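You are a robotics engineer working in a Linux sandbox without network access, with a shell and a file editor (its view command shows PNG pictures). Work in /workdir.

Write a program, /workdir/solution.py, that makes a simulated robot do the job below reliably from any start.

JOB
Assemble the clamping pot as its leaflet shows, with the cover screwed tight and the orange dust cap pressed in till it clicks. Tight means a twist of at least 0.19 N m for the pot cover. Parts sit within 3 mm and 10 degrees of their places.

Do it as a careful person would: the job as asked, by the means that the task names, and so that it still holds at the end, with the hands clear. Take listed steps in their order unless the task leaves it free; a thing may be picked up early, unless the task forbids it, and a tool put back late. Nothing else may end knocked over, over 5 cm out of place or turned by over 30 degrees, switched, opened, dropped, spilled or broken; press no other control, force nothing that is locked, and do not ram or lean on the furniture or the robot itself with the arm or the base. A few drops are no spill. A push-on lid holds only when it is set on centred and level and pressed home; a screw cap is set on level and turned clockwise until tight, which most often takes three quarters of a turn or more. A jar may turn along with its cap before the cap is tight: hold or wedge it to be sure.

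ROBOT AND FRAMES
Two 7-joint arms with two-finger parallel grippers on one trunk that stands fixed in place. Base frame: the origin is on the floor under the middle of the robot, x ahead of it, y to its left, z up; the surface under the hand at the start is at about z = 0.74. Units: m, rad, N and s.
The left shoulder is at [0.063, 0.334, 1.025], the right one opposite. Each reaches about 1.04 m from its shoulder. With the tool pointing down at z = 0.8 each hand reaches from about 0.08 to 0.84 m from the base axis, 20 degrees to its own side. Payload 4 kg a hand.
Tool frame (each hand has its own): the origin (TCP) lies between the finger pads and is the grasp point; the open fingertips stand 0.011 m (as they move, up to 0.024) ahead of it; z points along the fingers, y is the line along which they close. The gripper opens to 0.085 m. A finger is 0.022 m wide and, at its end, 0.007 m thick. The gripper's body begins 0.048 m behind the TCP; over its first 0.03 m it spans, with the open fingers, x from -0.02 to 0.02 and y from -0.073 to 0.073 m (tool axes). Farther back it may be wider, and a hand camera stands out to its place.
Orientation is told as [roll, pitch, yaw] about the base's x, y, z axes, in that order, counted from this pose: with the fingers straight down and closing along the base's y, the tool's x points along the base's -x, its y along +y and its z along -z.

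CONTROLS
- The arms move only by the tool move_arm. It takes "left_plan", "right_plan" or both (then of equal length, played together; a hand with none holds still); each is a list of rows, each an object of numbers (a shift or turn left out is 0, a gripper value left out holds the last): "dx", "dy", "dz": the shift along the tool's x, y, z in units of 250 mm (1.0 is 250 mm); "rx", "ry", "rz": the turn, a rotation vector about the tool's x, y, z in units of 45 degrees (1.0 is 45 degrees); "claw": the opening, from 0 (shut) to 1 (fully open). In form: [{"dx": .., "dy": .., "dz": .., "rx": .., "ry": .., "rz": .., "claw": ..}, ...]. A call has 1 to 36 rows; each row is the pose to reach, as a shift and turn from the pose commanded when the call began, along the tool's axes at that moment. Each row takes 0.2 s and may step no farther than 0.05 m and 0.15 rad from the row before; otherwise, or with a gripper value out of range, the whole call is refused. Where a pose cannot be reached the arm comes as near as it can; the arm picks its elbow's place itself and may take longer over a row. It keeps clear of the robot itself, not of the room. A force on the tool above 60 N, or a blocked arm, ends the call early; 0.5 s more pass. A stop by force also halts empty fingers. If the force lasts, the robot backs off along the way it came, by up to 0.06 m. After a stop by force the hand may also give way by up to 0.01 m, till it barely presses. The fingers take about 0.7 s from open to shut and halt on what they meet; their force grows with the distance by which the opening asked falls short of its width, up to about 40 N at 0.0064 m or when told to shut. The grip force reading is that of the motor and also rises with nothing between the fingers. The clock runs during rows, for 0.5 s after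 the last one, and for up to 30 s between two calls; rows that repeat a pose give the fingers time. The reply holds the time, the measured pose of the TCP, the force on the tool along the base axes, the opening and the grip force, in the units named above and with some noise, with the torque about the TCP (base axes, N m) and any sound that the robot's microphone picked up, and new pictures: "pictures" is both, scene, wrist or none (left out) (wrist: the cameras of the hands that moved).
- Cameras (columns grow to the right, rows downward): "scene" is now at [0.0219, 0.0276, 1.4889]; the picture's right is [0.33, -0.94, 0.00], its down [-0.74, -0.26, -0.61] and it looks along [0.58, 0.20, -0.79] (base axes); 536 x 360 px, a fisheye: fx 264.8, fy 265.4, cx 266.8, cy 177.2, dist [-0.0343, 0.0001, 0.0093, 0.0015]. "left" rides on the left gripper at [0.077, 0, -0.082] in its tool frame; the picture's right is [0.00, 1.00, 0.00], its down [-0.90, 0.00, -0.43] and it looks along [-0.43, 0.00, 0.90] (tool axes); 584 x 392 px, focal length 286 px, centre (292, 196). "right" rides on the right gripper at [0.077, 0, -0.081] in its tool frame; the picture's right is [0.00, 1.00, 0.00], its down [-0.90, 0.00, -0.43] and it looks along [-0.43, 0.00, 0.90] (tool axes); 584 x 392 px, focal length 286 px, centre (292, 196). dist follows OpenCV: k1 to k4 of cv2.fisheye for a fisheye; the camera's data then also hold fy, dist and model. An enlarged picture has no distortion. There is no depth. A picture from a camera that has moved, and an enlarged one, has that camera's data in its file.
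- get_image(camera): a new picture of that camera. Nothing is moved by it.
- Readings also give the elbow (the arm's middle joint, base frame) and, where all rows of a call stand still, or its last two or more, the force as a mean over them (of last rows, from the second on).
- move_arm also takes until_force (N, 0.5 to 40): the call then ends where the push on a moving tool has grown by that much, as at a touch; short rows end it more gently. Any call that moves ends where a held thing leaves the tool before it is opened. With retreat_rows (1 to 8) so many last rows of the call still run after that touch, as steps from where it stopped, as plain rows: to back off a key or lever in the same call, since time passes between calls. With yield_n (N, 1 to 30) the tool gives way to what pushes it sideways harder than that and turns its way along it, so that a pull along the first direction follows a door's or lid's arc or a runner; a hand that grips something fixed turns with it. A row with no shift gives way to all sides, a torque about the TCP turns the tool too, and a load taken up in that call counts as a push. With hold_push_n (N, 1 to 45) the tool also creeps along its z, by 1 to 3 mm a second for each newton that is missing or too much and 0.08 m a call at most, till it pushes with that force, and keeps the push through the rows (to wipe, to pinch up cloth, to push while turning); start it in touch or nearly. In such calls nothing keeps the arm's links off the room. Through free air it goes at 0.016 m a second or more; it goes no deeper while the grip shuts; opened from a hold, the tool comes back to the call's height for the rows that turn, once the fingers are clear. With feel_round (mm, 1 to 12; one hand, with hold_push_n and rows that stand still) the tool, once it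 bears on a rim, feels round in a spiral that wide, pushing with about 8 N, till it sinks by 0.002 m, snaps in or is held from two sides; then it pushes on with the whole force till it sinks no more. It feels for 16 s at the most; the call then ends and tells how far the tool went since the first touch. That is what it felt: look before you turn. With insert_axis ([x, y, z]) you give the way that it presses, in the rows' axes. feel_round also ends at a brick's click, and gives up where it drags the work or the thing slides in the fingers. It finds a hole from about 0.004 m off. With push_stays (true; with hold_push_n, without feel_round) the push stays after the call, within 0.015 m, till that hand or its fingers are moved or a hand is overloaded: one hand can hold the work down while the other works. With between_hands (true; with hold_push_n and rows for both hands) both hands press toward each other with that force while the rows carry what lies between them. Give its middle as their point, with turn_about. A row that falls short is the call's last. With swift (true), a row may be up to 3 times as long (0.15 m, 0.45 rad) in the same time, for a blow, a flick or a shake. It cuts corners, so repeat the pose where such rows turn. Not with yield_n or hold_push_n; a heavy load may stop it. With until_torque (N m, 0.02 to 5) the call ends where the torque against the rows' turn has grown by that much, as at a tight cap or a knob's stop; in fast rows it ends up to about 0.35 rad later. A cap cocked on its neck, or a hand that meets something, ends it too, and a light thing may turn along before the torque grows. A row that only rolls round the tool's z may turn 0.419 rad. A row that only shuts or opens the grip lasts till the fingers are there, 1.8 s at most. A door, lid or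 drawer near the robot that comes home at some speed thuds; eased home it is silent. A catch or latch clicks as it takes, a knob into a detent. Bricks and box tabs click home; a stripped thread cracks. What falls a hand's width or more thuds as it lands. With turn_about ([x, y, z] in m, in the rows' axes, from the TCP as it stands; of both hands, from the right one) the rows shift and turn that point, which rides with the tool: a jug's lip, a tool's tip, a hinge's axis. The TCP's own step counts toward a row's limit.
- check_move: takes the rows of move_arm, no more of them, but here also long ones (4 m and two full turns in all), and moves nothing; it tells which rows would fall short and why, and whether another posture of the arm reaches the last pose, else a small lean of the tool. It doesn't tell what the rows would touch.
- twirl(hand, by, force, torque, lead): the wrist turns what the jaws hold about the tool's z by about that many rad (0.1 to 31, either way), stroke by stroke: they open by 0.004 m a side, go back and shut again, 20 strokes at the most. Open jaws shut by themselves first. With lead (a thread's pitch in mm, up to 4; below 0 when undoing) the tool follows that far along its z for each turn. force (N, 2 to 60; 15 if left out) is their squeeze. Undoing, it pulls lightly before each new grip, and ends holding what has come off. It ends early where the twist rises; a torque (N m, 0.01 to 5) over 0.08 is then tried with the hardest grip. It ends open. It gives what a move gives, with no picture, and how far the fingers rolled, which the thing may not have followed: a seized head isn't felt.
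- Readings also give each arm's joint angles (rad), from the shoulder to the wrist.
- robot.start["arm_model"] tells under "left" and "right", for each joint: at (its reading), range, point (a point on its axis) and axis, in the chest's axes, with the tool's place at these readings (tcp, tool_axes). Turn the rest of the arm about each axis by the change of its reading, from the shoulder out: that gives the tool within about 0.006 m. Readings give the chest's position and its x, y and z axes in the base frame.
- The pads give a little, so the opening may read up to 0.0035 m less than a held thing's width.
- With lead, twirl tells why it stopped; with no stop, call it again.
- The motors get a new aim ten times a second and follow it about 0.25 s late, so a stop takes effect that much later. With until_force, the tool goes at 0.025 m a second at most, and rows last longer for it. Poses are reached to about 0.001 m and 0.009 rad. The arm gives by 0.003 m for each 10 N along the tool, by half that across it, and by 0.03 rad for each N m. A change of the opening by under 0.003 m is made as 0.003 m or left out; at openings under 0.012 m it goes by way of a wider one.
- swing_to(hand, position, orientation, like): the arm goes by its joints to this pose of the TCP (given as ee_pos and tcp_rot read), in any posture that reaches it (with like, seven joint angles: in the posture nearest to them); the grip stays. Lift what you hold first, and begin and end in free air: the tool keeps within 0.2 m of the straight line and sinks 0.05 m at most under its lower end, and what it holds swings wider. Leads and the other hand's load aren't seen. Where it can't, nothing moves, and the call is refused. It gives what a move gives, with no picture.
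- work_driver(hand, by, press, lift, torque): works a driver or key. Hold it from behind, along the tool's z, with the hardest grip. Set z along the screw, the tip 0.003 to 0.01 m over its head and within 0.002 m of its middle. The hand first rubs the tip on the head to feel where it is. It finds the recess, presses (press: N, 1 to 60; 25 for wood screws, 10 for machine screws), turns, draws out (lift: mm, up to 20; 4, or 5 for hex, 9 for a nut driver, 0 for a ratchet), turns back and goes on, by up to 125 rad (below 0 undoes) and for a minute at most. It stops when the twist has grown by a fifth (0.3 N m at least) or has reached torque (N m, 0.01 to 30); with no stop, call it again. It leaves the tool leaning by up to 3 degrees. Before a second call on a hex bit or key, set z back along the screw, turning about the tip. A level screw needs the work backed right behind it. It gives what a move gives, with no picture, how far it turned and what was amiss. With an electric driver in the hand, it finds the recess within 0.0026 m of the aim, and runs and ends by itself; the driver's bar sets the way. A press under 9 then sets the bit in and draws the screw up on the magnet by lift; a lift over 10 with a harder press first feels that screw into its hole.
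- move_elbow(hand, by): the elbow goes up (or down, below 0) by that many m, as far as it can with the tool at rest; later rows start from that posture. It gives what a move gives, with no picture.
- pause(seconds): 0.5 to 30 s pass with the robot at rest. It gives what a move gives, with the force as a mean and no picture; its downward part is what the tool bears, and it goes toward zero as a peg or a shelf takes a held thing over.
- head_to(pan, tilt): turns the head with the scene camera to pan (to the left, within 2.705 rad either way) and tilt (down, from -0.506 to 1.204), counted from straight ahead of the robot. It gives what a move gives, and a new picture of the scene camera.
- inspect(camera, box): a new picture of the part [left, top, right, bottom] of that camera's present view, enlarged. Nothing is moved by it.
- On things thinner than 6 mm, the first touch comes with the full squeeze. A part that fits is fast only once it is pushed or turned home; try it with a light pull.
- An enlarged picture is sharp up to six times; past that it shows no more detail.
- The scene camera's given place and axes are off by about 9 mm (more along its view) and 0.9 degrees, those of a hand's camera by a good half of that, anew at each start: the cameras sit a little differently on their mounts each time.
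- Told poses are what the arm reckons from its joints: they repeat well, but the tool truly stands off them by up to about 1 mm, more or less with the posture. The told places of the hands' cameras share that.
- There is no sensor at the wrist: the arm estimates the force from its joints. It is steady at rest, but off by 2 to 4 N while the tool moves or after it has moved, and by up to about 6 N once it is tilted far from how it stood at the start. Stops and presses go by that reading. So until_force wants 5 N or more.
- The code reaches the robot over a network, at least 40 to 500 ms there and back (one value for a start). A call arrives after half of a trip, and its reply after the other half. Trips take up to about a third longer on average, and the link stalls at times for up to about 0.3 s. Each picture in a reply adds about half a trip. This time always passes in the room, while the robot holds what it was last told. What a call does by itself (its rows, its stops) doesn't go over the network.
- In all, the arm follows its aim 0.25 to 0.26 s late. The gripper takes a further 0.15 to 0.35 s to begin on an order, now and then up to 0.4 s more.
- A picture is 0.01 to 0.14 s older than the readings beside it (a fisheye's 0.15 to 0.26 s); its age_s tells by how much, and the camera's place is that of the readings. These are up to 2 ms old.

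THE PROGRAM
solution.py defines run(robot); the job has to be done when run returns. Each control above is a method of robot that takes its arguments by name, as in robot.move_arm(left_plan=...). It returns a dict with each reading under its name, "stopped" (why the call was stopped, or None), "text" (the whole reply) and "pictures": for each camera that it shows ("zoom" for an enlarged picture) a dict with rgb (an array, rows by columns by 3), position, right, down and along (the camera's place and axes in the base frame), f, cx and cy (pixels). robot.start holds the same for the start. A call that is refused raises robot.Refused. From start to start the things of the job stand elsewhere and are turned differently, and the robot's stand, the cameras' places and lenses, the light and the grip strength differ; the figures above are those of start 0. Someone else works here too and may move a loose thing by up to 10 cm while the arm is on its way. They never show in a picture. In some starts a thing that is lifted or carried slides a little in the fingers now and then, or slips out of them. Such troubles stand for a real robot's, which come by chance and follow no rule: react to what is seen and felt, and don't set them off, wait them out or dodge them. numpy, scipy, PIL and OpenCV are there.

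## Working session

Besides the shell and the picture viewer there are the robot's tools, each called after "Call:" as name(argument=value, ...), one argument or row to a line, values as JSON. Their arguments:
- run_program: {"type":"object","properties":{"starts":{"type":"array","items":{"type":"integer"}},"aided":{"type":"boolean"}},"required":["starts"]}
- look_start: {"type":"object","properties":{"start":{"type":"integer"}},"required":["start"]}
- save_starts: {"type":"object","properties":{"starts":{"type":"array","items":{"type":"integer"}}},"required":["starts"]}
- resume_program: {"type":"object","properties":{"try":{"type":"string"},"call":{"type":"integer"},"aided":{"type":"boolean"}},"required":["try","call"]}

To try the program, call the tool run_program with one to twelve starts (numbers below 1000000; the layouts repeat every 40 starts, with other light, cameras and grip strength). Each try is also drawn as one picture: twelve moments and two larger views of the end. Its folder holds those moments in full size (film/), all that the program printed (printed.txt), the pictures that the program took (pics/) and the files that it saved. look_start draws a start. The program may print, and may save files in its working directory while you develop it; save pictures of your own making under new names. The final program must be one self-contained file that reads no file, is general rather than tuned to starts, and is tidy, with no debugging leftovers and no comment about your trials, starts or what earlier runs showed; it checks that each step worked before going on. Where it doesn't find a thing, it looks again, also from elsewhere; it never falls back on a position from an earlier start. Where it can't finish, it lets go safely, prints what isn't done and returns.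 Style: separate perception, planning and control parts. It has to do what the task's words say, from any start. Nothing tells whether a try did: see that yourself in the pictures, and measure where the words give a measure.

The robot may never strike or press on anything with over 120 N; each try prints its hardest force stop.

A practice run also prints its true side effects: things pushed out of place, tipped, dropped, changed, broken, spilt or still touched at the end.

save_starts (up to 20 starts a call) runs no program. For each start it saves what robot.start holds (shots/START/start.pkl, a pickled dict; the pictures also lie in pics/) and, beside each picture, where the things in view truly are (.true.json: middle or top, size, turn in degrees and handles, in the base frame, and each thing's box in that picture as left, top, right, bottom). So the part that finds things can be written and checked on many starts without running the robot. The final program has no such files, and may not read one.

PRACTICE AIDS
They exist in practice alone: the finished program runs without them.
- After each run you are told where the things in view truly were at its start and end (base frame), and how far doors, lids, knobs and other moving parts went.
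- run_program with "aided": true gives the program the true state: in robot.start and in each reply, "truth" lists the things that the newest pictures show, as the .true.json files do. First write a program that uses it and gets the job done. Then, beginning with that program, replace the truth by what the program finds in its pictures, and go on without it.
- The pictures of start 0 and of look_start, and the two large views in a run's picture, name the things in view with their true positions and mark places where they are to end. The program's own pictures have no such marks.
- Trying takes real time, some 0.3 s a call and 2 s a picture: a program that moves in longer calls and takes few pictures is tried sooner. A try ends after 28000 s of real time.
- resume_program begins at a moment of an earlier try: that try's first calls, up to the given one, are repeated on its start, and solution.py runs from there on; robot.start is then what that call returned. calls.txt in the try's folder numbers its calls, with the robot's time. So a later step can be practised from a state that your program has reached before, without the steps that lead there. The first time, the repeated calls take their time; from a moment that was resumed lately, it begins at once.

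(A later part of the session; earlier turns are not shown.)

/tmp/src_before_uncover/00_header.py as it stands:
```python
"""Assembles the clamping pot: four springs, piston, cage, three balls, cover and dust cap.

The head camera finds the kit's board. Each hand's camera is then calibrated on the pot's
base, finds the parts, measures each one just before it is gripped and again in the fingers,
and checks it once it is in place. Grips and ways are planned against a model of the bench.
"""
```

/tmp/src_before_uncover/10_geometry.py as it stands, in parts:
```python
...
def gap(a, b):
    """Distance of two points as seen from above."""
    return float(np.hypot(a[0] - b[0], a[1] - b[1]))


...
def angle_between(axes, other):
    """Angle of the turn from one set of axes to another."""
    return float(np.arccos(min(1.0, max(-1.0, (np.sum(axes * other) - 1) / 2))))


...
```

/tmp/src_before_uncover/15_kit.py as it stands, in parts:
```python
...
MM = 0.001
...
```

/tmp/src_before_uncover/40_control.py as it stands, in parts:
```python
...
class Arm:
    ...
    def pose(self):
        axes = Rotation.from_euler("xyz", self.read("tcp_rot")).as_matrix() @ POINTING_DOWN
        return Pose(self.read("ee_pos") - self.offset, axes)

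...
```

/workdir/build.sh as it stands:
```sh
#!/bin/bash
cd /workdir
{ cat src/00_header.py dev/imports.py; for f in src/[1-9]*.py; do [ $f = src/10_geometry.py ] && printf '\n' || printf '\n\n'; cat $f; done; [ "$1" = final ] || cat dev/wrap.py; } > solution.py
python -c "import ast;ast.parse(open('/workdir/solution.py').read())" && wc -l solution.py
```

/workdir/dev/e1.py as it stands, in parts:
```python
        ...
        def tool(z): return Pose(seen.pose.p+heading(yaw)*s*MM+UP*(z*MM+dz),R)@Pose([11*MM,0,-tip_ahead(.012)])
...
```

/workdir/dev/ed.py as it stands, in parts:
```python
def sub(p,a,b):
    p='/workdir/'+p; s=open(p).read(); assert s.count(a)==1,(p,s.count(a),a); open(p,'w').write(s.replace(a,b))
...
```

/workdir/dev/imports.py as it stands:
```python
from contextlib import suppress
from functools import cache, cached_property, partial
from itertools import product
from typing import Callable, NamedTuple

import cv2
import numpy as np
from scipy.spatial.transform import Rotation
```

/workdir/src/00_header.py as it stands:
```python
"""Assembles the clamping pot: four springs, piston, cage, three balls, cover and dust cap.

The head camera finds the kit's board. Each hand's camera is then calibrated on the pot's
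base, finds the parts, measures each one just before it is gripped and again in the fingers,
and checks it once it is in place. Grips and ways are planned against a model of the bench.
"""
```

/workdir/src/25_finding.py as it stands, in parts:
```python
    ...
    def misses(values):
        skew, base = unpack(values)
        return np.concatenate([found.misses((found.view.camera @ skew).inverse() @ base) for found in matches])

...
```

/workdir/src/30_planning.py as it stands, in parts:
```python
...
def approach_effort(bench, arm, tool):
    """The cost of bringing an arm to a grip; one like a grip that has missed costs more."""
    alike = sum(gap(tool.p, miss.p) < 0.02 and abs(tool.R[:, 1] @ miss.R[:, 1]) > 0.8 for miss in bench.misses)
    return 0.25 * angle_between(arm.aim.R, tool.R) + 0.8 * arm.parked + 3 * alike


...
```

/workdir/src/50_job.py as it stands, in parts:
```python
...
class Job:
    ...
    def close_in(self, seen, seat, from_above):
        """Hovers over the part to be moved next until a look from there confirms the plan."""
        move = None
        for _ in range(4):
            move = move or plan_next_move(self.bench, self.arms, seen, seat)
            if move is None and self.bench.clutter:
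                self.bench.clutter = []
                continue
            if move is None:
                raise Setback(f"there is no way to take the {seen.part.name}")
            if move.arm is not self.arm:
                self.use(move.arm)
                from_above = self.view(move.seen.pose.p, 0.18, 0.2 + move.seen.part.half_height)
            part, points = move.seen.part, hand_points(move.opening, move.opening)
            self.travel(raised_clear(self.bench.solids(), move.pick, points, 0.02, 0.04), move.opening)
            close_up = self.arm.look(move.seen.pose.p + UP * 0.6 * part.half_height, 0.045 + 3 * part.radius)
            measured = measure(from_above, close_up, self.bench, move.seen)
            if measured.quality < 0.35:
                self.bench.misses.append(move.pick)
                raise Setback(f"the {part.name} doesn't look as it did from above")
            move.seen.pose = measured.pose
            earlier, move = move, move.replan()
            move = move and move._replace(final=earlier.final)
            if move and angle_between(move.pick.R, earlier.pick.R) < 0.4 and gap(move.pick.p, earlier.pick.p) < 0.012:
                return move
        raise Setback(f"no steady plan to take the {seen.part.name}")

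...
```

```bash
cd /workdir && cat src/25_finding.py; cat dev/e16.py dev/mk_resume.py; cat dev/wrap.py
```

```text
# ======================================================================================
# Perception: finding the board and the parts
# ======================================================================================


def find_board(view):
    """The rough pose of the base, from the blue board in a picture of the head camera."""
    top = TopView(view, BOARD_TOP, 4 * MM, bounds=((0.1, -1.0), (1.3, 1.0)))
    blue = (has_colour(top.rgb, BLUE) & top.valid).astype(np.uint8)
    outline = largest_patch(top, cv2.morphologyEx(blue, cv2.MORPH_OPEN, np.ones((3, 3))))
    if outline is None:
        return None
    middle, sides, degrees = cv2.minAreaRect(outline)
    if not np.allclose(sorted(sides), 2 * np.array(BOARD_SLAB.half), atol=0.04):
        return None
    axes = turn(UP * wrap(np.radians(degrees + 90 * (sides[0] > sides[1])), np.pi))
    return Pose([*middle, BOARD_TOP] - axes @ [*BOARD_SLAB.at, 0], axes)


def find_leaflet(view, base):
    """Steps that cover the leaflet, which leans back behind the board, in the base's axes."""
    top = TopView(view, TABLE_TOP, 4 * MM, bounds=(base.p[:2] + (0.08, -0.6), base.p[:2] + (0.3, 0.3)))
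    paper = (has_colour(top.rgb, GREY) & top.valid & (top.rgb.min(-1) > 110)).astype(np.uint8)
    outline = largest_patch(top, cv2.morphologyEx(paper, cv2.MORPH_CLOSE, np.ones((5, 5))))
    if outline is None or np.ptp(outline[:, 1]) < 0.15:
        return []
    foremost = [(outline[outline[:, 1] == y, 0].min(), y, 0.0) for y in np.unique(outline[:, 1])]
    front = base.local(foremost)

    def on_line(yaw):
        beyond = front @ heading(yaw)
        return front[abs(beyond - np.median(beyond)) < 5 * MM]

    yaw = max(np.arange(-0.6, 0.6, 0.02), key=lambda yaw: len(on_line(yaw)))
    foot = on_line(yaw) @ turn(UP * yaw)
    half = 0.05, LEAFLET_WIDTH - np.ptp(foot[:, 1]) / 2
    middle = np.array([foot[:, 0].mean() + half[0], foot[:, 1].min() + np.ptp(foot[:, 1]) / 2, 0])
    return [
        Prism(0.0, LEAFLET_HEIGHT * (k + 1) / 5, 0.0, half, (turn(UP * yaw) @ (middle + [0.024 * k, 0, 0]))[:2], yaw)
        for k in range(5)
    ]


def largest_patch(top, mask):
    """The outline (x, y) of the largest patch of a mask, or None."""
    outlines = cv2.findContours(mask, cv2.RETR_EXTERNAL, cv2.CHAIN_APPROX_NONE)[0]
    if not outlines:
        return None
    columns, rows = max(outlines, key=cv2.contourArea)[:, 0].T
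    return top.points[rows, columns, :2].astype(np.float32)


def gains_by_board(view, rough):
    """The colour gains for a view of the base, from the board round it."""
    top = TopView(view, BOARD_TOP, 2 * MM)
    distance = np.linalg.norm(top.points - rough.p, axis=-1)
    return colour_gains(top.rgb[top.valid & (distance > 0.085) & (distance < 0.11)], BOARD_COLOUR)


def find_base(view, rough):
    """The pose of the base as one close view shows it, or None."""
    top = TopView(view, BOARD_TOP + 22 * MM, MM)
    score = top.ring_likeness([32 * MM], 1.2 * MM) * top.mean(has_colour(top.rgb, GREY), 35 * MM, 50 * MM)
    fits = [
        fit_pose([view], BASE, Pose(point, rough.R).at_height(BOARD_TOP), [5 * MM, 5 * MM, 0.01, 0.015, 0.015, 0.05],
                 4 * MM)
        for point in top.peaks(score, 0.25, 0.03, most=2)
    ]
    pose, quality = max(fits, key=lambda fit: fit[1], default=(None, 0))
    return pose if quality > 0.4 else None


def calibrate(views, poses):
    """Finds how a hand's camera sits askew on its mount, from views of the base taken all round.

    `poses` are the poses of the base that the single views show. Returns the correction of
    the camera, the pose of the base, and the share of its edges that the views then confirm.
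    """
    guess = Pose(np.mean([pose.p for pose in poses], axis=0), turn(UP * poses[0].yaw)).at_height(BOARD_TOP)
    spread = [5 * MM, 5 * MM, 0.01, 0.01, 0.01, 0.01, 0.03, 0.03, 0.1]

    def unpack(values):
        return Pose(values[:3], turn(values[3:6])), guess @ Pose([*values[6:8], 0], turn(UP * values[8]))

    def misses(values):
        skew, base = unpack(values)
        return np.concatenate([found.misses((found.view.camera @ skew).inverse() @ base) for found in matches])

    values = np.zeros(9)
    for reach, tolerance in [(0.5, 20), (0.5, 2), (2, 0.7), (1, 0.3), (0.5, 0.2)]:
        matches = [match(view, BASE, pose, reach * MM) for view, pose in zip(views, poses)]
        values = solve(misses, values, spread, tolerance * MM)
        skew, base = unpack(values)
        if tolerance < 10:
            poses = [view.camera @ (view.camera @ skew).inverse() @ base for view in views]
    return skew, base, np.mean([agreement(view, BASE, pose) for view, pose in zip(views, poses)])


class Sighting:
    """A part, and where it was last seen or put."""

    def __init__(self, part, pose, quality=1.0):
        self.part, self.pose, self.quality = part, pose, quality

    def solids(self):
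        return [prism.placed(self.pose) for prism in self.part.body]

    @property
    def lies(self):
        return self.part in FALLEN_TILTS and self.pose.tilt > np.pi / 4


class Bench:
    """What is known about the work place: its fixed things, the loose parts and the fitted ones.

    `clutter` stands for foreign things round the part in work, `misses` for grips that came to nothing,
    `blanks` for places where a close look didn't bear out a sighting.
    """

    def __init__(self, base, walls):
        self.base, self.walls = base, walls
        self.loose, self.fitted, self.clutter, self.misses, self.blanks = [], [], [], [], []

    def with_moved(self, seen, there):
        """The bench as it would be with one loose part elsewhere."""
        bench = Bench(self.base, self.walls)
        bench.loose, bench.fitted = [other for other in self.loose if other is not seen] + [there], self.fitted
        return bench

    def riders(self, seen):
        """The loose parts that lie on a disc, except balls that are in the cage's pockets already."""
        pockets = [seen.pose @ seat for seat in BALL_SEATS] if seen.part is CAGE else []
        return [
            other for other in self.loose
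            if other is not seen and not seen.part.small and gap(other.pose.p, seen.pose.p) < seen.part.radius
            and not (other.part is BALL and any(sits_in(other, pocket) for pocket in pockets))
        ]

    def neighbours(self, seen):
        """The loose parts that may be in the way of a grip on a part, nearest first."""
        room = {other: gap(other.pose.p, seen.pose.p) - other.part.radius - seen.part.radius for other in self.loose}
        return sorted((other for other in self.loose if other is not seen and room[other] < 0.025), key=room.get)

    def remove(self, seen):
        """Forgets a loose part that is taken away, with all that it carries."""
        self.loose = [other for other in self.loose if gap(other.pose.p, seen.pose.p) > 0.9 * seen.part.radius]

    def note_fitted(self, seen, seat):
        """Counts a loose part as fitted, level in its seat."""
        axes = turn(UP * seen.pose.yaw) if seen.part is CAGE else seat.R
        self.loose.remove(seen)
        self.fitted.append(Sighting(seen.part, Pose(seen.pose.p, axes).at_height(seat.p[2])))

    def solids(self, without=None, clutter=True):
        fixed = placed(BOARD.body + BASE.body + self.walls, self.base) + (self.clutter if clutter else [])
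        return fixed + [prism for seen in self.loose + self.fitted if seen is not without for prism in seen.solids()]

    def support(self, points, part):
        """The height of the surface that would bear a part with its middle over these points."""
        discs = [seen for seen in self.loose + self.fitted if not seen.part.small and seen.part is not part]
        bearers = [(BOARD, self.base), (BASE, self.base)] + [(seen.part, seen.pose) for seen in discs if part.small]
        level = np.full(np.shape(points)[:-1], TABLE_TOP)
        for shape, pose in bearers:
            tops = [np.where(solid.aside(points) < 0, solid.high, 0) for solid in placed(shape.body, pose)]
            surface = np.max(tops, axis=0)
            for hollow in placed(shape.hollows, pose) if part.small else []:
                surface = np.where(hollow.aside(points) < -3.5 * MM, hollow.low, surface)
            level = np.maximum(level, surface)
        return level

    def resting(self, view, point, part, axes=np.eye(3), above=0.0):
        """The pose of a part at rest whose middle, or a point `above` it, is seen at `point`."""
        levels = np.arange(TABLE_TOP + 0.1, TABLE_TOP - 2 * MM, -MM)
        ray = np.array([view.along_ray(point, z) for z in levels + part.stance(axes) + above])
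        first = np.argmax(self.support(ray, part) > levels - 0.5 * MM)
        return Pose(ray[first] - UP * above, axes)

    def update(self, view, level=BOARD_TOP):
        """Replaces what was known about the loose parts in a view by what it shows."""
        self.loose = [seen for seen in self.loose if not view.shows(seen.pose.p, seen.part.radius + 0.012)]
        shown = []
        for finder in (find_discs, find_springs, find_balls):
            for seen in finder(view, self, level):
                refuted = seen.quality < 0.7 and sum(gap(seen.pose.p, blank) < 5 * MM for blank in self.blanks) > 1
                if refuted or any(same_thing(view, seen, other) for other in shown):
                    continue
                shown.append(seen)
                if not any(other.part is seen.part and same_thing(view, seen, other) for other in self.fitted):
                    self.loose = [other for other in self.loose if not same_thing(view, seen, other)] + [seen]
        return [seen for seen in shown if seen in self.loose]


def placed(prisms, pose):
    return [prism.placed(pose) for prism in prisms]


def same_thing(view, seen, other):
    """Whether two sightings are alike in size and lie on one line of sight."""
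    smaller, larger = sorted((seen.part.radius, other.part.radius))
    apart = gap(view.along_ray(seen.pose.p, other.pose.p[2]), other.pose.p)
    return larger < 1.5 * smaller and apart < 1.4 * smaller


# For each disc: the height of its face, the circles on it, its colour, where that shows (mm), and the least fit.
DISC_LOOKS = {
    CAGE: (5.5, [28.4, 12], BRASS, (13, 27), 0.6),
    PISTON: (2.5, [28.4], GREY, (13, 26), 0.75),
    COVER: (35, [25, 10.2], GREY, (12, 23), 0.6),
    CAP: (0, [15], ORANGE, (0, 12), 0.6),
}


def find_discs(view, bench, level):
    """Finds the cage, the piston, the cover and the dust cap by their round edges."""
    found = find_fallen_cap(view, bench, level)
    for part, (face, radii, colour, band, least) in DISC_LOOKS.items():
        top = TopView(view, level + part.half_height + face * MM, 0.8 * MM)
        tinted = top.mean(has_colour(top.rgb, colour), *np.multiply(band, MM)) > (0.15 if part is CAGE else 0.7)
        score = top.ring_likeness(np.multiply(radii, MM), 1.5 * MM) * tinted
        for point in top.peaks(score, 0.2, part.radius, most=3):
            guess = Pose(point - UP * face * MM, cage_axes(top, point) if part is CAGE else None)
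            pose, quality = fit_leaning([view], part, guess, [6 * MM, 6 * MM, 8 * MM], 4 * MM)
            if quality > least and view.shows(pose.p, part.radius / 2):
                found.append(Sighting(part, pose, quality))
    return sorted(found, key=lambda seen: (seen.part is not CAGE, -seen.quality))


def cage_axes(top, middle):
    """How the cage with its middle here is turned, by where its three pockets are."""
    pockets = top.ring_likeness([6.8 * MM], MM)
    turns = [turn(UP * yaw) for yaw in np.arange(0, 2 * np.pi / 3, 0.04)]
    places = np.array([[middle + axes @ seat.p for seat in BALL_SEATS] for axes in turns])
    return turns[np.argmax(top.read(pockets, places).sum(1))]


CAP_ATTITUDES = [np.eye(3)] + [tipped(tilt, k * np.pi / 15) for tilt, k in product(FALLEN_TILTS[CAP], range(30))]


def find_fallen_cap(view, bench, level):
    """Finds the dust cap lying on its side, by the shape of an orange patch and then by its edges."""
    top, orange = TopView(view, level + 14 * MM, MM), has_colour(view.rgb, ORANGE)
    for point in top.peaks(top.mean(has_colour(top.rgb, ORANGE), 0, 17 * MM), 0.45, 0.03, most=1):
        spread = [MM, MM, MM, 0.05, 0.05, 0.1]
        pose, quality, overlap = fit_patch(view, bench, CAP, orange, point, CAP_ATTITUDES, 6, spread)
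        seen = Sighting(CAP, pose, quality)
        if seen.lies and quality > 0.4 and overlap > 0.8 and view.shows(pose.p, CAP.radius):
            return [seen]
    return []


SPRING_ATTITUDES = [np.eye(3)] + [tipped(np.pi / 2, k * np.pi / 12) for k in range(12)]
LEANING_ATTITUDES = [tipped(tilt, k * np.pi / 8) for tilt, k in product((0.5, 0.75, 1.0, 1.25), range(16))]


def find_springs(view, bench, level):
    """Finds the springs, standing, lying or leaning, by the shape of the yellow patches."""
    _, labels = cv2.connectedComponents(view.yellow)
    cut_off = np.r_[labels[0], labels[-1], labels[:, 0], labels[:, -1]]
    yellow = view.yellow & ~np.isin(labels, cut_off)
    for seen in bench.loose + bench.fitted:
        if seen.part is CAGE:
            yellow[view.silhouette(seen.pose.apply(CAGE.surface), MM) > 0] = 0
    found = []
    for _ in range(10):
        _, labels, stats, middles = cv2.connectedComponentsWithStats(yellow)
        if len(stats) < 2:
            break
        patch = 1 + np.argmax(stats[1:, cv2.CC_STAT_AREA])
        point = view.ground_point(middles[patch], level + 0.01)
        if stats[patch, cv2.CC_STAT_AREA] < (6 * MM * view.scale(point)) ** 2:
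            break
        fit_among = partial(fit_patch, view, bench, SPRING, yellow, point)
        pose, quality, overlap = fit_among(SPRING_ATTITUDES, 1, [3 * MM, 3 * MM, MM, 0.03, 0.03, 0.2])
        if quality < 0.55 and gap(view.camera.p, point) < 0.06:
            leaning = fit_among(LEANING_ATTITUDES, 6, [2 * MM, 2 * MM, MM, 0.15, 0.15, 0.2])
            if leaning[0].tilt > 0.4 and leaning[1] > quality + 0.3:
                pose, quality, overlap = leaning
        if overlap + quality > 0.6:
            found.append(Sighting(SPRING, pose, quality))
            yellow[view.silhouette(pose.apply(SPRING.surface), MM) > 0] = 0
        else:
            yellow[labels == patch] = 0
    return found


def fit_patch(view, bench, part, mask, point, attitudes, most, spread):
    """Fits a part to the patch of a mask at a point, from the attitudes that cover it best.

    Returns the pose, the quality of the fit and the overlap with the patch.
    """
    guesses = [slide(view, bench, part, mask, bench.resting(view, point, part, axes)) for axes in attitudes]
    guesses = sorted(guesses, key=lambda pair: -pair[1])[:most]
    fits = [(*fit_pose([view], part, guess, spread, 1.5 * MM), overlap) for guess, overlap in guesses]
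    return max(fits, key=lambda fit: fit[1] + 2 * fit[2])


def slide(view, bench, part, mask, pose):
    """Slides a part's silhouette to where it best covers a mask; returns pose and overlap."""
    body, halo = (np.max([view.silhouette(pose.apply(rims), by) for rims in part.rims], axis=0) for by in (0, 2 * MM))
    bore = part is SPRING and np.logical_and(*(view.silhouette(pose.apply(circle(3.5, z)[0]), 0) for z in (-11, 11)))
    middle, reach = tuple(np.round(view.project(pose.p))), int((part.radius + 0.01) * view.scale(pose.p))
    pattern = cv2.getRectSubPix(np.float32(2.0 * body - halo - 2.0 * bore), (2 * reach + 1,) * 2, middle)
    window = cv2.getRectSubPix(np.float32(mask), (4 * reach + 1,) * 2, middle)
    _, overlap, _, corner = cv2.minMaxLoc(cv2.matchTemplate(window, pattern, cv2.TM_CCORR))
    point = view.ground_point(view.project(pose.p) + corner - reach, pose.p[2])
    return bench.resting(view, point, part, pose.R), overlap / max(np.sum(pattern > 0), 1)


def find_balls(view, bench, level):
    """Finds the balls: a glint in the middle of a grey, round patch."""
    top = TopView(view, level + BALL.radius, 0.5 * MM)
    whiteness = top.rgb.min(-1)
    glint = top.mean(whiteness, 0, 1.1 * MM)
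    around = cv2.dilate(glint, np.uint8(abs(abs(top.spots(4 * MM)) - 3.9 * MM) < 0.3 * MM))
    rounded = cv2.dilate(top.ring_likeness([4.6 * MM, 6 * MM], 0.5 * MM), np.ones((7, 7))) > 0.33
    grey = (top.mean(has_colour(top.rgb, GREY), 1.5 * MM, 3.2 * MM) > 0.85) & (glint > 120)
    pins = bench.base.apply(np.c_[PINS, [11.4, 11.4]] * MM)
    found = []
    for point in top.peaks((glint - around) / (glint + 30) * rounded * grey, 0.17, 8 * MM):
        if all(gap(view.along_ray(point, pin[2]), pin) > 4 * MM for pin in pins):
            guess = bench.resting(view, point, BALL)
            pose, quality = fit_pose([view], BALL, guess, [2 * MM, 2 * MM, 0, 0, 0, 0], 1.5 * MM)
            if quality > 0.35:
                found.append(Sighting(BALL, bench.resting(view, pose.p, BALL), quality))
    return found


def centre_ball(view, middle, along, across):
    """Shifts a ball by up to two vectors, either way, to where its contour shows best; returns place and contrast."""
    steps = np.linspace(-1, 1, 33)
    places = np.array([middle + a * along + b * across for a, b in product(steps, steps)])
    facing = circle(1, 0)[0] @ turn(arc_between(UP, unit(view.camera.p - middle))).T
    inner, outer = (sample(view.bright, view.project(places[:, None] + radius * facing)) for radius in (5.4, 6.5))
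    contrast = np.tanh(np.linalg.norm(inner - outer, axis=-1) / 30).mean(1)
    return places[contrast.argmax()], float(contrast.max())


def find_tucked_ball(view, bench, point):
    """Finds a ball in the shade near a point, in a view from low down: a grey glint in a dark disc."""
    size = view.scale(point) * MM
    tones = cv2.GaussianBlur(view.bright, (0, 0), 1.2 * size)
    whiteness = tones.min(-1)
    peaks = (whiteness == cv2.dilate(whiteness, np.ones((int(6 * size),) * 2))) & (np.ptp(tones, axis=-1) < 22)
    ring, found = circle(8.5, 0)[:1, :, :2] / MM * size, []
    for row, column in np.argwhere(peaks):
        glint = whiteness[row, column] - np.percentile(sample(whiteness, ring + [column, row]), 80)
        middle = view.ground_point([column, row], TABLE_TOP + BALL.radius)
        if glint > 20 and gap(middle, point) < 0.09:
            ahead = heading(bearing(middle - view.camera.p))
            middle, contrast = centre_ball(view, middle, 10 * MM * ahead, 4 * MM * cross(UP, ahead))
            if contrast > 0.55 and bench.support(middle, BALL) == TABLE_TOP and view.shows(middle, BALL.radius):
                found.append(Sighting(BALL, Pose(middle), contrast))
    return max(found, key=lambda seen: seen.quality, default=None)


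def find_clutter(view, bench, seen):
    """Boxes that fence off the red and the bright grey things on the table round a part."""
    bounds = seen.pose.p[:2] - seen.part.radius - 0.04, seen.pose.p[:2] + seen.part.radius + 0.04
    top = TopView(view, TABLE_TOP + 12 * MM, MM, bounds)
    foreign = top.valid & (has_colour(top.rgb, RED) | has_colour(top.rgb, GREY) & (top.rgb.min(-1) > 130))
    for solid in bench.solids(clutter=False):
        foreign &= solid.aside(top.points) > 3 * MM
    points, boxes = top.points[cv2.morphologyEx(np.uint8(foreign), cv2.MORPH_OPEN, np.ones((4, 4))) > 0], []
    while len(points) and len(boxes) < 5:
        nearest = points[np.argmin(np.linalg.norm((points - seen.pose.p)[:, :2], axis=1))]
        away = bearing(nearest - seen.pose.p)
        middle = nearest + 0.01 * heading(away)
        boxes.append(Prism(TABLE_TOP, TABLE_TOP + 22 * MM, 0.0, (0.01, 0.015), middle[:2], away))
        points = points[boxes[-1].aside(points) > 2 * MM]
    return boxes


def measure(from_above, close_up, bench, seen):
    """Refines a sighting from two directions. A part that is all but level on its support is made so."""
    part, views = seen.part, [from_above, close_up]
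    spread = [3 * MM, 3 * MM, 4 * MM]
    if part.small:
        tilt = 0.15 if part is SPRING else 0.0
        pose, _ = fit_pose(views, part, seen.pose, [*spread, tilt, tilt, 0.1], 2.5 * MM)
    else:
        pose, _ = fit_leaning(views, part, seen.pose, spread, 2.5 * MM)
    axis = -pose.axis if pose.axis[2] < 0 else pose.axis
    level = unit(axis * [1, 1, 0]) if seen.lies else UP
    flat = Pose(pose.p, turn(arc_between(axis, level)) @ pose.R)
    flat = flat.at_height(float(bench.support(pose.p, part)) + part.stance(flat.R))
    if np.linalg.norm(axis - level) < (0.12 if part.small else 0.07) and abs(flat.p[2] - pose.p[2]) < 3 * MM:
        pose, _ = fit_pose(views, part, flat, [2 * MM, 2 * MM, 0, 0, 0, 0.1], MM)
    near, quality = fit_pose([close_up], part, pose, [MM, MM, 0, 0, 0, 0], MM)
    return Sighting(part, Pose((pose.p + near.p) / 2, pose.R), quality)


def measure_in_hand(view, part, tool, held):
    """Where a part sits in the fingers, given where it was gripped; also returns the fit's quality."""
    gripped = tool @ held
    if part is BALL:
        middle, contrast = centre_ball(view, gripped.p, 5 * MM * tool.R[:, 0], 2.5 * MM * tool.R[:, 1])
        return Pose(tool.local(middle), held.R), contrast

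    def best_fit(guesses, spread, reach):
        fits = [fit_pose([view], part, guess, spread, reach, tool.R) for guess in guesses]
        return max(fits, key=lambda fit: fit[1] - 20 * np.linalg.norm(fit[0].p - gripped.p))

    beside = [gripped.shifted(tool.R[:, :2] @ corner * 1.2 * MM) for corner in CORNERS]
    pose, quality = best_fit([gripped] + beside, [0.7 * MM, 0.7 * MM, 0.1 * MM, 0, 0, 0], 1.5 * MM)
    if quality < 0.75:
        sunk = [Pose(gripped.p - UP * depth * MM, turn(tilt * tool.R[:, 1]) @ gripped.R)
                for depth, tilt in product((0, 4, 8), (0, 0.3, -0.3))]
        slid, better = best_fit(sunk, [1.2 * MM, 1.2 * MM, 4 * MM, 0, 0.15, 0], 3 * MM)
        if better > quality + 0.2:
            pose, quality = slid, better
    return tool.inverse() @ pose, quality


def height_over(view, part, seat):
    """How high a part stands over its seat, from a slanting view; None if it isn't seen there."""
    spread = [0.3 * MM, 0.3 * MM, 4 * MM, 0.05, 0.05, 0]
    fits = [fit_pose([view], part, seat.raised(by * MM), spread, 2.5 * MM) for by in (0, 4)]
    pose, quality = max(fits, key=lambda fit: fit[1])
    return pose.p[2] - seat.p[2] if quality > 0.4 else None


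def between_pads(held):
    """A pose in the tool's axes as the closing pads leave it: centred and square between them."""
    square = turn(arc_between(held.axis, unit(held.axis * [1, 0, 1])))
    return Pose(held.p * [1, 0, 1], square @ held.R)


def sits_in(seen, seat):
    """Whether a part seen from above is in a seat."""
    askew = abs(wrap(seen.pose.yaw - seat.yaw, 2 * np.pi / 3)) if seen.part is CAGE else 0.0
    return gap(seen.pose.p, seat.p) < 2.6 * MM and seen.pose.tilt < 0.12 and askew < 0.14

def _run(robot):
    job,_=restore(robot); P=job.bench.base.apply([.139,.192,-.002]); job.look_down(P,BALL)
    job.attempt(lambda:job.bring(BALL,job.bench.base@Pose([-.1,.1,.006])),tries=8); job.withdraw()
"""python dev/mk_resume.py RUN exp.py : builds solution.py with the state of an earlier try at its tucked-ball look"""
import sys,re,os
a,b=sys.argv[1].split('_'); L=open('/workdir/runs/%03d_start%s/log.txt'%(int(a),b)).read().split('\n')
cal=[[eval(x) for x in re.findall(r'\[.*?\]',l)] for l in L if ' cal ' in l][-2:]
by=[l for l in L if 'board yaw' in l][0]; yaw=float(by.split('yaw')[1].split()[0]); off=eval(re.search(r'\[.*?\]',by).group(0))
t=([l for l in L if 'tucked (' in l]+['#0 [0,0,0]']*2)[1]; n=int(re.search(r'#(\d+)',t).group(1)); p=eval(re.search(r'\[.*?\]',t).group(0))
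src=f'''
def restore(robot):
    robot.start=dict(robot.start,pictures={{k:robot.get_image(camera=k)['pictures'][k] for k in ('left','right')}})
    job=Job(robot); cal={cal}
    job.bench=Bench(Pose(np.array(cal[0][2])*MM,turn(UP*{yaw})),[Prism(0.,.27,0.,(.05,.23),(.27,-.17))])
    job.bench.fitted=[Sighting(CAGE,job.bench.base@CAGE_SEAT)]
    job.bench.loose=[]
    job.arms[1].offset=np.array({off})*MM
    for arm,c in zip(job.arms,cal):
        arm.skew=Pose(np.array(c[0])*MM,turn(np.array(c[1])*MM)); arm.aim=arm.pose; arm.parked=arm.pose.p[2]>1.0
        if not arm.parked: job.arm=arm
    return job,Sighting(BALL,Pose(job.bench.base.p+np.array({p})*MM))
'''
os.system('cd /workdir && ./build.sh >/dev/null')
open('/workdir/solution.py','a').write(src+open(sys.argv[2]).read()); print('resume at',n)


# ---- development logging
import builtins as _b, pickle as _pk, traceback as _tb, time as _time
_LOG=open('log.txt','w'); _VIEWS=[]; _STATE={'job':None,'n':0,'set':[]}
def _say(*a):
    j=_STATE['job']; t=max(x.reading['clock'] for x in j.arms) if j else 0
    _b.print('%6.1f #%d'%(t,_STATE['n']),*a,file=_LOG,flush=True)
def print(*a):
    _say('>>',*a)
    if not str(a[0]).startswith('Done'): _STATE['set'].append(str(a[0])[:110])
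def _r(x,n=1): return np.round(np.array(x,float)*1000,n).tolist()
def _ps(p,rel=True):
    b=_STATE['job'].bench.base.p if rel else 0
    return '%s t%.0f y%.0f'%(_r(p.p-b),np.degrees(p.tilt),np.degrees(p.yaw))
def _hook(owner,name,after):
    f=getattr(owner,name) if owner else globals()[name]
    def g(*a,**k):
        r=f(*a,**k)
        try: after(r,*a,**k)
        except Exception: _say('LOGFAIL',_tb.format_exc())
        return r
    setattr(owner,name,g) if owner else globals().__setitem__(name,g)
class _Robot:
    def __init__(s,r): s.r=r; s.start=r.start; s.Refused=r.Refused
    def __getattr__(s,n):
        def g(**k):
            _STATE['n']+=1; o=getattr(s.r,n)(**k)
            if n=='inspect': _STATE['truth']=o.get('truth')
            h=[l for l in o['text'].split('\n') if l.startswith(('heard','fingers rolled')) or 'since the first' in l]
            if h or (o.get('stopped') and 'force on the tool changed' not in o['stopped']): _say('   ',n,(o.get('stopped') or '')[:110],h,o.get('heard',''))
            return o
        return g
def _look(v,arm,point,field):
    _VIEWS.append(dict(n=_STATE['n'],jpg=cv2.imencode('.png',v.rgb.clip(0,255).astype(np.uint8))[1],cam=(v.camera.p,v.camera.R),focal=v.focal,middle=v.middle,side=arm.side,tool=(arm.pose.p,arm.pose.R),width=arm.width,truth=_STATE.get('truth'),items=[])); v.rec=_VIEWS[-1]
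_NAMES={SPRING:'die spring',PISTON:'pot piston',CAGE:'ball cage',BALL:'steel ball',COVER:'pot cover',CAP:'dust cap'}
def _true(v,part,pose):
    T=v.rec['truth'] or []; c=[t for t in T if t['name']==_NAMES[part]]
    if not c or 'B' not in _STATE: return ''
    off=np.r_[(_STATE['B']-_STATE['job'].bench.base.p)[:2],0]; t=min(c,key=lambda t:np.linalg.norm(t['centre']-pose.p))
    return 'ERR%s tilt%s'%(_r(pose.p+off-t['centre']),t['tilt'])
def _item(v,part,pose): v.rec['items'].append((part.name,pose.p,pose.R))
_hook(Arm,'look',_look)
def _upd(r,bench,v,level=0):
    for s in r: _item(v,s.part,s.pose)
    _say('  see',' '.join('%s%s%s q%.1f'%(s.part.name[:3],_r(s.pose.p-bench.base.p,0 if len(r)>5 else 1),'t%.0f'%np.degrees(s.pose.tilt) if s.pose.tilt>.05 else '',s.quality) for s in r).replace('.0,',',').replace('.0]',']').replace(', ',','))
_hook(Bench,'update',_upd)
_hook(None,'calibrate',lambda r,V,P:_say('cal',len(V),_r(r[0].p),_r(Rotation.from_matrix(r[0].R).as_rotvec()),_ps(r[1],0),'yaw %.4f q%.2f'%(r[1].yaw,r[2])))
def _meas(r,a,b,bench,seen): _item(b,r.part,r.pose); _say('  measure',r.part.name,_ps(r.pose),'d',_r(r.pose.p-seen.pose.p),'q%.2f'%r.quality,_true(b,r.part,r.pose))
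_hook(None,'measure',_meas)
def _slip(v,part,tool,held):
    T=v.rec['truth'] or []; c=[t for t in T if t['name']==_NAMES[part]]; v.rec['held']=(part.name,held.p,held.R)
    if not c or 'B' not in _STATE: return ''
    off=np.r_[(_STATE['B']-_STATE['job'].bench.base.p)[:2],0]; p=(tool@held).p; t=min(c,key=lambda t:np.linalg.norm(t['centre']-p))
    return 'TRUEd%s'%_r(tool.local(t['centre']-off)-held.p)
def _hand(r,v,part,tool,held): _item(v,part,tool@r[0]); _say('  inhand d',_r(r[0].p-held.p),'rot %.1f'%np.degrees(angle_between(r[0].R,held.R)),'q%.2f'%r[1],_true(v,part,tool@r[0]),_slip(v,part,tool,held))
_hook(None,'measure_in_hand',_hand)
_hook(None,'find_tucked_ball',lambda r,v,b,p:_say('  tucked',r and (_ps(r.pose),round(r.quality,2),_true(v,BALL,r.pose))))
_hook(None,'find_clutter',lambda r,v,b,s:r and _say('  clutter',[round(float(x.aside(s.pose.p))*1000) for x in r]))
_hook(Job,'close_in',lambda m,*a:_say('MOVE',m.seen.part.name,m.arm.side,'final' if m.final else 'aside','merit %.1f open %.0f'%(m.merit,m.opening*1000),'pick',_ps(m.pick),'place',_ps(m.place)))
_hook(Arm,'feel_to',lambda r,arm,z,step,force:_say('  feel',r,'dz %.1f'%((arm.pose.p[2]-z)*1000),'dxy',_r((arm.pose.p-arm.aim.p)[:2]),'F',np.round(arm.read('ft_force')).tolist()))
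_hook(Arm,'home_in',lambda r,arm,g:np.linalg.norm(arm.pose.p-g.p)>.0004 and _say('  home',_r(arm.pose.p-g.p),'%.3f'%angle_between(arm.pose.R,g.R)))
_hook(Arm,'set_fingers',lambda r,arm,w:_say('  fingers %.1f -> %.1f'%(w*1000,arm.width*1000)))
_hook(Arm,'park',lambda r,arm:_say('park',arm.side,np.round(arm.read('joint angles'),2).tolist()))
_hook(Job,'empty_seats',lambda r,*a:_say('  empty',len(r)))
_hook(Job,'prepare',lambda r,j:_say('board yaw %.4f'%j.bench.base.yaw,'offset',_r(j.arms[1].offset)))
_hook(None,'height_over',lambda r,v,part,seat:_say('  height',r and round(r*1000,1),_true(v,part,seat)))
_init=Job.__init__
def _ini(s,r): _init(s,r); _STATE['job']=s
Job.__init__=_ini
_Set=Setback.__init__
def _seti(s,*a):
    _Set(s,*a); j=_STATE['job']; _say('   !',a[0],'q',np.round(j.arm.read('joint angles'),2).tolist(),'at',_r(j.arm.pose.p,0))
Setback.__init__=_seti
_run=run
def run(robot):
    for t in robot.start.get('truth',[]):
        if t['name']=='clamping pot base': _STATE['B']=np.array(t['centre'])
    try: _run(_Robot(robot))
    except Exception: _say(_tb.format_exc()); _STATE['set'].append('CRASH '+_tb.format_exc()[-300:])
    _pk.dump(_VIEWS,open('views.pkl','wb')); _say('end cpu %.0f'%_time.process_time())
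    _b.print('; '.join(_STATE['set'])[-500:] or 'clean')
```

```bash
cd /workdir && grep -n "tucked" runs/064_start412/log.txt | head; tail -40 runs/064_start412/log.txt; ls runs | tail -20
```

```text
138: 509.7 #262   tucked ('[183.4, 249.6, -2.0] t0 y0', 0.94, '')
139: 509.7 #263   tucked ('[183.9, 249.6, -2.0] t0 y0', 0.97, '')
 560.5 #281    ! the ball doesn't look as it did from above q [0.2, 1.0, 0.04, 1.02, -0.03, 1.12, -0.16] at [684.0, 212.0, 808.0]
 560.5 #281 >> Setback: the ball doesn't look as it did from above
 567.0 #284   see bal[138.6,192.5,-2] q0.8
 567.0 #284   clutter [15, 22, 37, 37, 44]
 571.3 #286   measure ball [139.4, 192.4, -2.0] t0 y-0 d [0.7, -0.1, 0.0] q0.30 
 571.3 #286    ! the ball doesn't look as it did from above q [0.2, 1.0, 0.04, 1.02, -0.04, 1.12, -0.16] at [683.0, 213.0, 807.0]
 571.3 #286 >> Setback: the ball doesn't look as it did from above
 577.6 #289   see bal[138.7,192.3,-2] q0.7
 577.6 #289   clutter [15, 26, 33, 37, 48]
 581.5 #291   measure ball [139.5, 192.1, -2.0] t0 y-0 d [0.8, -0.2, -0.0] q0.16 
 581.5 #291    ! the ball doesn't look as it did from above q [0.2, 1.0, 0.04, 1.0, -0.04, 1.14, -0.16] at [686.0, 213.0, 808.0]
 581.5 #291 >> Setback: the ball doesn't look as it did from above
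 587.4 #294   see bal[138.5,192.3,-2] q0.7
 587.4 #294   clutter [15, 22, 37, 37, 44]
 592.3 #296   measure ball [139.3, 192.4, -2.0] t0 y-0 d [0.7, 0.1, 0.0] q0.28 
 592.3 #296    ! the ball doesn't look as it did from above q [0.21, 0.99, 0.07, 1.03, -0.06, 1.12, -0.14] at [683.0, 213.0, 808.0]
 592.3 #296 >> Setback: the ball doesn't look as it did from above
 598.7 #299   see bal[138.5,192.6,-2] q0.6
 598.7 #299   clutter [15, 26, 33, 37, 48]
 602.4 #301   measure ball [139.4, 192.8, -2.0] t0 y-0 d [0.9, 0.2, -0.0] q0.19 
 602.4 #301    ! the ball doesn't look as it did from above q [0.22, 1.0, 0.08, 1.01, -0.06, 1.13, -0.15] at [685.0, 213.0, 808.0]
 602.4 #301 >> Setback: the ball doesn't look as it did from above
 608.3 #304   see bal[138.6,191.8,-2] q0.6
 608.3 #304   clutter [15, 26, 33, 37, 48]
 612.1 #306   measure ball [139.0, 192.2, -2.0] t0 y-0 d [0.4, 0.4, 0.0] q0.27 
 612.1 #306    ! the ball doesn't look as it did from above q [0.21, 1.0, 0.07, 1.0, -0.07, 1.14, -0.14] at [686.0, 212.0, 807.0]
 612.1 #306 >> Setback: the ball doesn't look as it did from above
 618.0 #309   see bal[138.2,192.1,-2] q0.6
 618.0 #309   clutter [16, 24, 34, 38, 44]
 622.0 #311   measure ball [139.1, 192.6, -2.0] t0 y-0 d [0.9, 0.6, 0.0] q0.19 
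 622.0 #311    ! the ball doesn't look as it did from above q [0.22, 1.0, 0.08, 1.02, -0.07, 1.12, -0.15] at [685.0, 212.0, 807.0]
 622.0 #311 >> Setback: the ball doesn't look as it did from above
 628.1 #314   see bal[138.4,192.5,-2] q0.7
 628.1 #314   clutter [15, 26, 33, 37, 48]
 632.2 #316   measure ball [139.1, 192.5, -2.0] t0 y-0 d [0.7, 0.0, 0.0] q0.22 
 632.2 #316    ! the ball doesn't look as it did from above q [0.22, 1.0, 0.08, 1.01, -0.07, 1.13, -0.14] at [686.0, 213.0, 807.0]
 632.2 #316 >> Setback: the ball doesn't look as it did from above
 634.7 #317 >> Not done: put the three balls into the cage; screw the cover tight; press the dust cap in (the ball doesn't look as it did from above).
 643.7 #320 park left [-0.5, 0.15, 0.25, 1.77, -0.04, 1.23, 0.05]
 643.7 #320 end cpu 29
059_start329
060_start329
061_start329
062_start329
063_start289
063_start332
063_start369
063_start372
063_start409
063_start449
064_start248
064_start250
064_start251
064_start329
064_start332
064_start409
064_start412
064_start489
065_start489
066_start412
```

```bash
cd /workdir && cat dev/ed.py && python - <<'E'
import sys; sys.path.insert(0,'dev')
from ed import *
sub(J,'''            if measured.quality < 0.35:
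                self.bench.misses.append(move.pick)
''','''            half_hidden = self.bench.misses_like(move.pick) > 1 and gap(measured.pose.p, move.seen.pose.p) < 2 * MM
            if measured.quality < (0.1 if half_hidden else 0.35):
                self.bench.misses.append(move.pick)
''')
sub(P,'''    alike = sum(gap(tool.p, miss.p) < 0.02 and abs(tool.R[:, 1] @ miss.R[:, 1]) > 0.8 for miss in bench.misses)
    return 0.25 * angle_between(arm.aim.R, tool.R) + 0.8 * arm.parked + 3 * alike
''','''    return 0.25 * angle_between(arm.aim.R, tool.R) + 0.8 * arm.parked + 3 * bench.misses_like(tool)
''')
sub(F,'''    def remove(self, seen):
''','''    def misses_like(self, tool):
        """How many grips with the tool at about this pose came to nothing."""
        return sum(gap(tool.p, miss.p) < 0.02 and abs(tool.R[:, 1] @ miss.R[:, 1]) > 0.8 for miss in self.misses)

    def remove(self, seen):
''')
E
python dev/mk_resume.py 64_412 dev/e16.py
```

```text
def sub(p,a,b):
    p='/workdir/'+p; s=open(p).read(); assert s.count(a)==1,(p,s.count(a),a); open(p,'w').write(s.replace(a,b))
def cut(p,a,z,b):
    """replace from the start of a up to (not including) z; z=None: to the end"""
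    p='/workdir/'+p; s=open(p).read(); assert s.count(a)==1,(p,s.count(a),a); i=s.index(a); j=len(s) if z is None else s.index(z,i+1)
    open(p,'w').write(s[:i]+b+s[j:])
G,K,V,F,P,C,J,W='src/10_geometry.py','src/15_kit.py','src/20_vision.py','src/25_finding.py','src/30_planning.py','src/40_control.py','src/50_job.py','dev/wrap.py'
resume at 263
```

Call:
resume_program(
  try="064_start412",
  call=284,
)

```text
start 412: the program ran to its end; ended at 638 s after 38 calls; force stops 0; side effects: none; picture: runs/067_start412/film.png
truly, at the start (base frame, m): die spring middle [0.601, 0.341, 0.759], turned -172.0 degrees; die spring middle [0.562, 0.372, 0.751], turned 79.0 degrees; die spring middle [0.66, 0.373, 0.751], turned -83.0 degrees; die spring middle [0.627, 0.129, 0.759], turned 119.0 degrees; pot piston middle [0.463, 0.337, 0.756], turned -55.0 degrees; ball cage middle [0.469, 0.138, 0.753], turned -17.0 degrees; steel ball middle [0.543, 0.104, 0.754], turned -36.0 degrees; steel ball middle [0.613, 0.383, 0.746], turned -10.0 degrees; pot cover middle [0.571, -0.269, 0.783], turned 124.0 degrees; dust cap middle [0.639, -0.087, 0.759], turned -88.0 degrees; clamping pot base middle [0.55, 0.02, 0.772], turned -90.0 degrees; pot kit board middle [0.52, 0.02, 0.75], turned -90.0 degrees; sliding jaw middle [0.61, 0.528, 0.751], turned 92.0 degrees; clamping knob middle [0.697, 0.508, 0.758], turned -90.0 degrees; leaflet middle [0.809, -0.177, 0.873], turned -93.0 degrees; fixed jaw middle [0.61, 0.592, 0.751], turned 92.0 degrees
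truly, at the end (base frame, m): die spring middle [0.536, 0.035, 0.772], turned 149.0 degrees; die spring middle [0.565, 0.035, 0.772], turned 176.0 degrees; pot piston middle [0.55, 0.02, 0.791], turned -68.0 degrees; ball cage middle [0.551, 0.019, 0.799], turned 30.0 degrees; steel ball middle [0.451, 0.12, 0.754], turned 146.0 degrees; pot cover middle [0.571, -0.269, 0.783], turned 124.0 degrees; fixed jaw middle [0.61, 0.592, 0.751], turned 92.0 degrees; sliding jaw middle [0.61, 0.528, 0.751], turned 92.0 degrees; clamping knob middle [0.697, 0.508, 0.758], turned -90.0 degrees
Setback: the ball doesn't look as it did from above; Setback: the ball doesn't look as it did from above
```

```bash
cd /workdir && ./build.sh && awk 'length>120' src/*.py
```

```text
2177 solution.py
```

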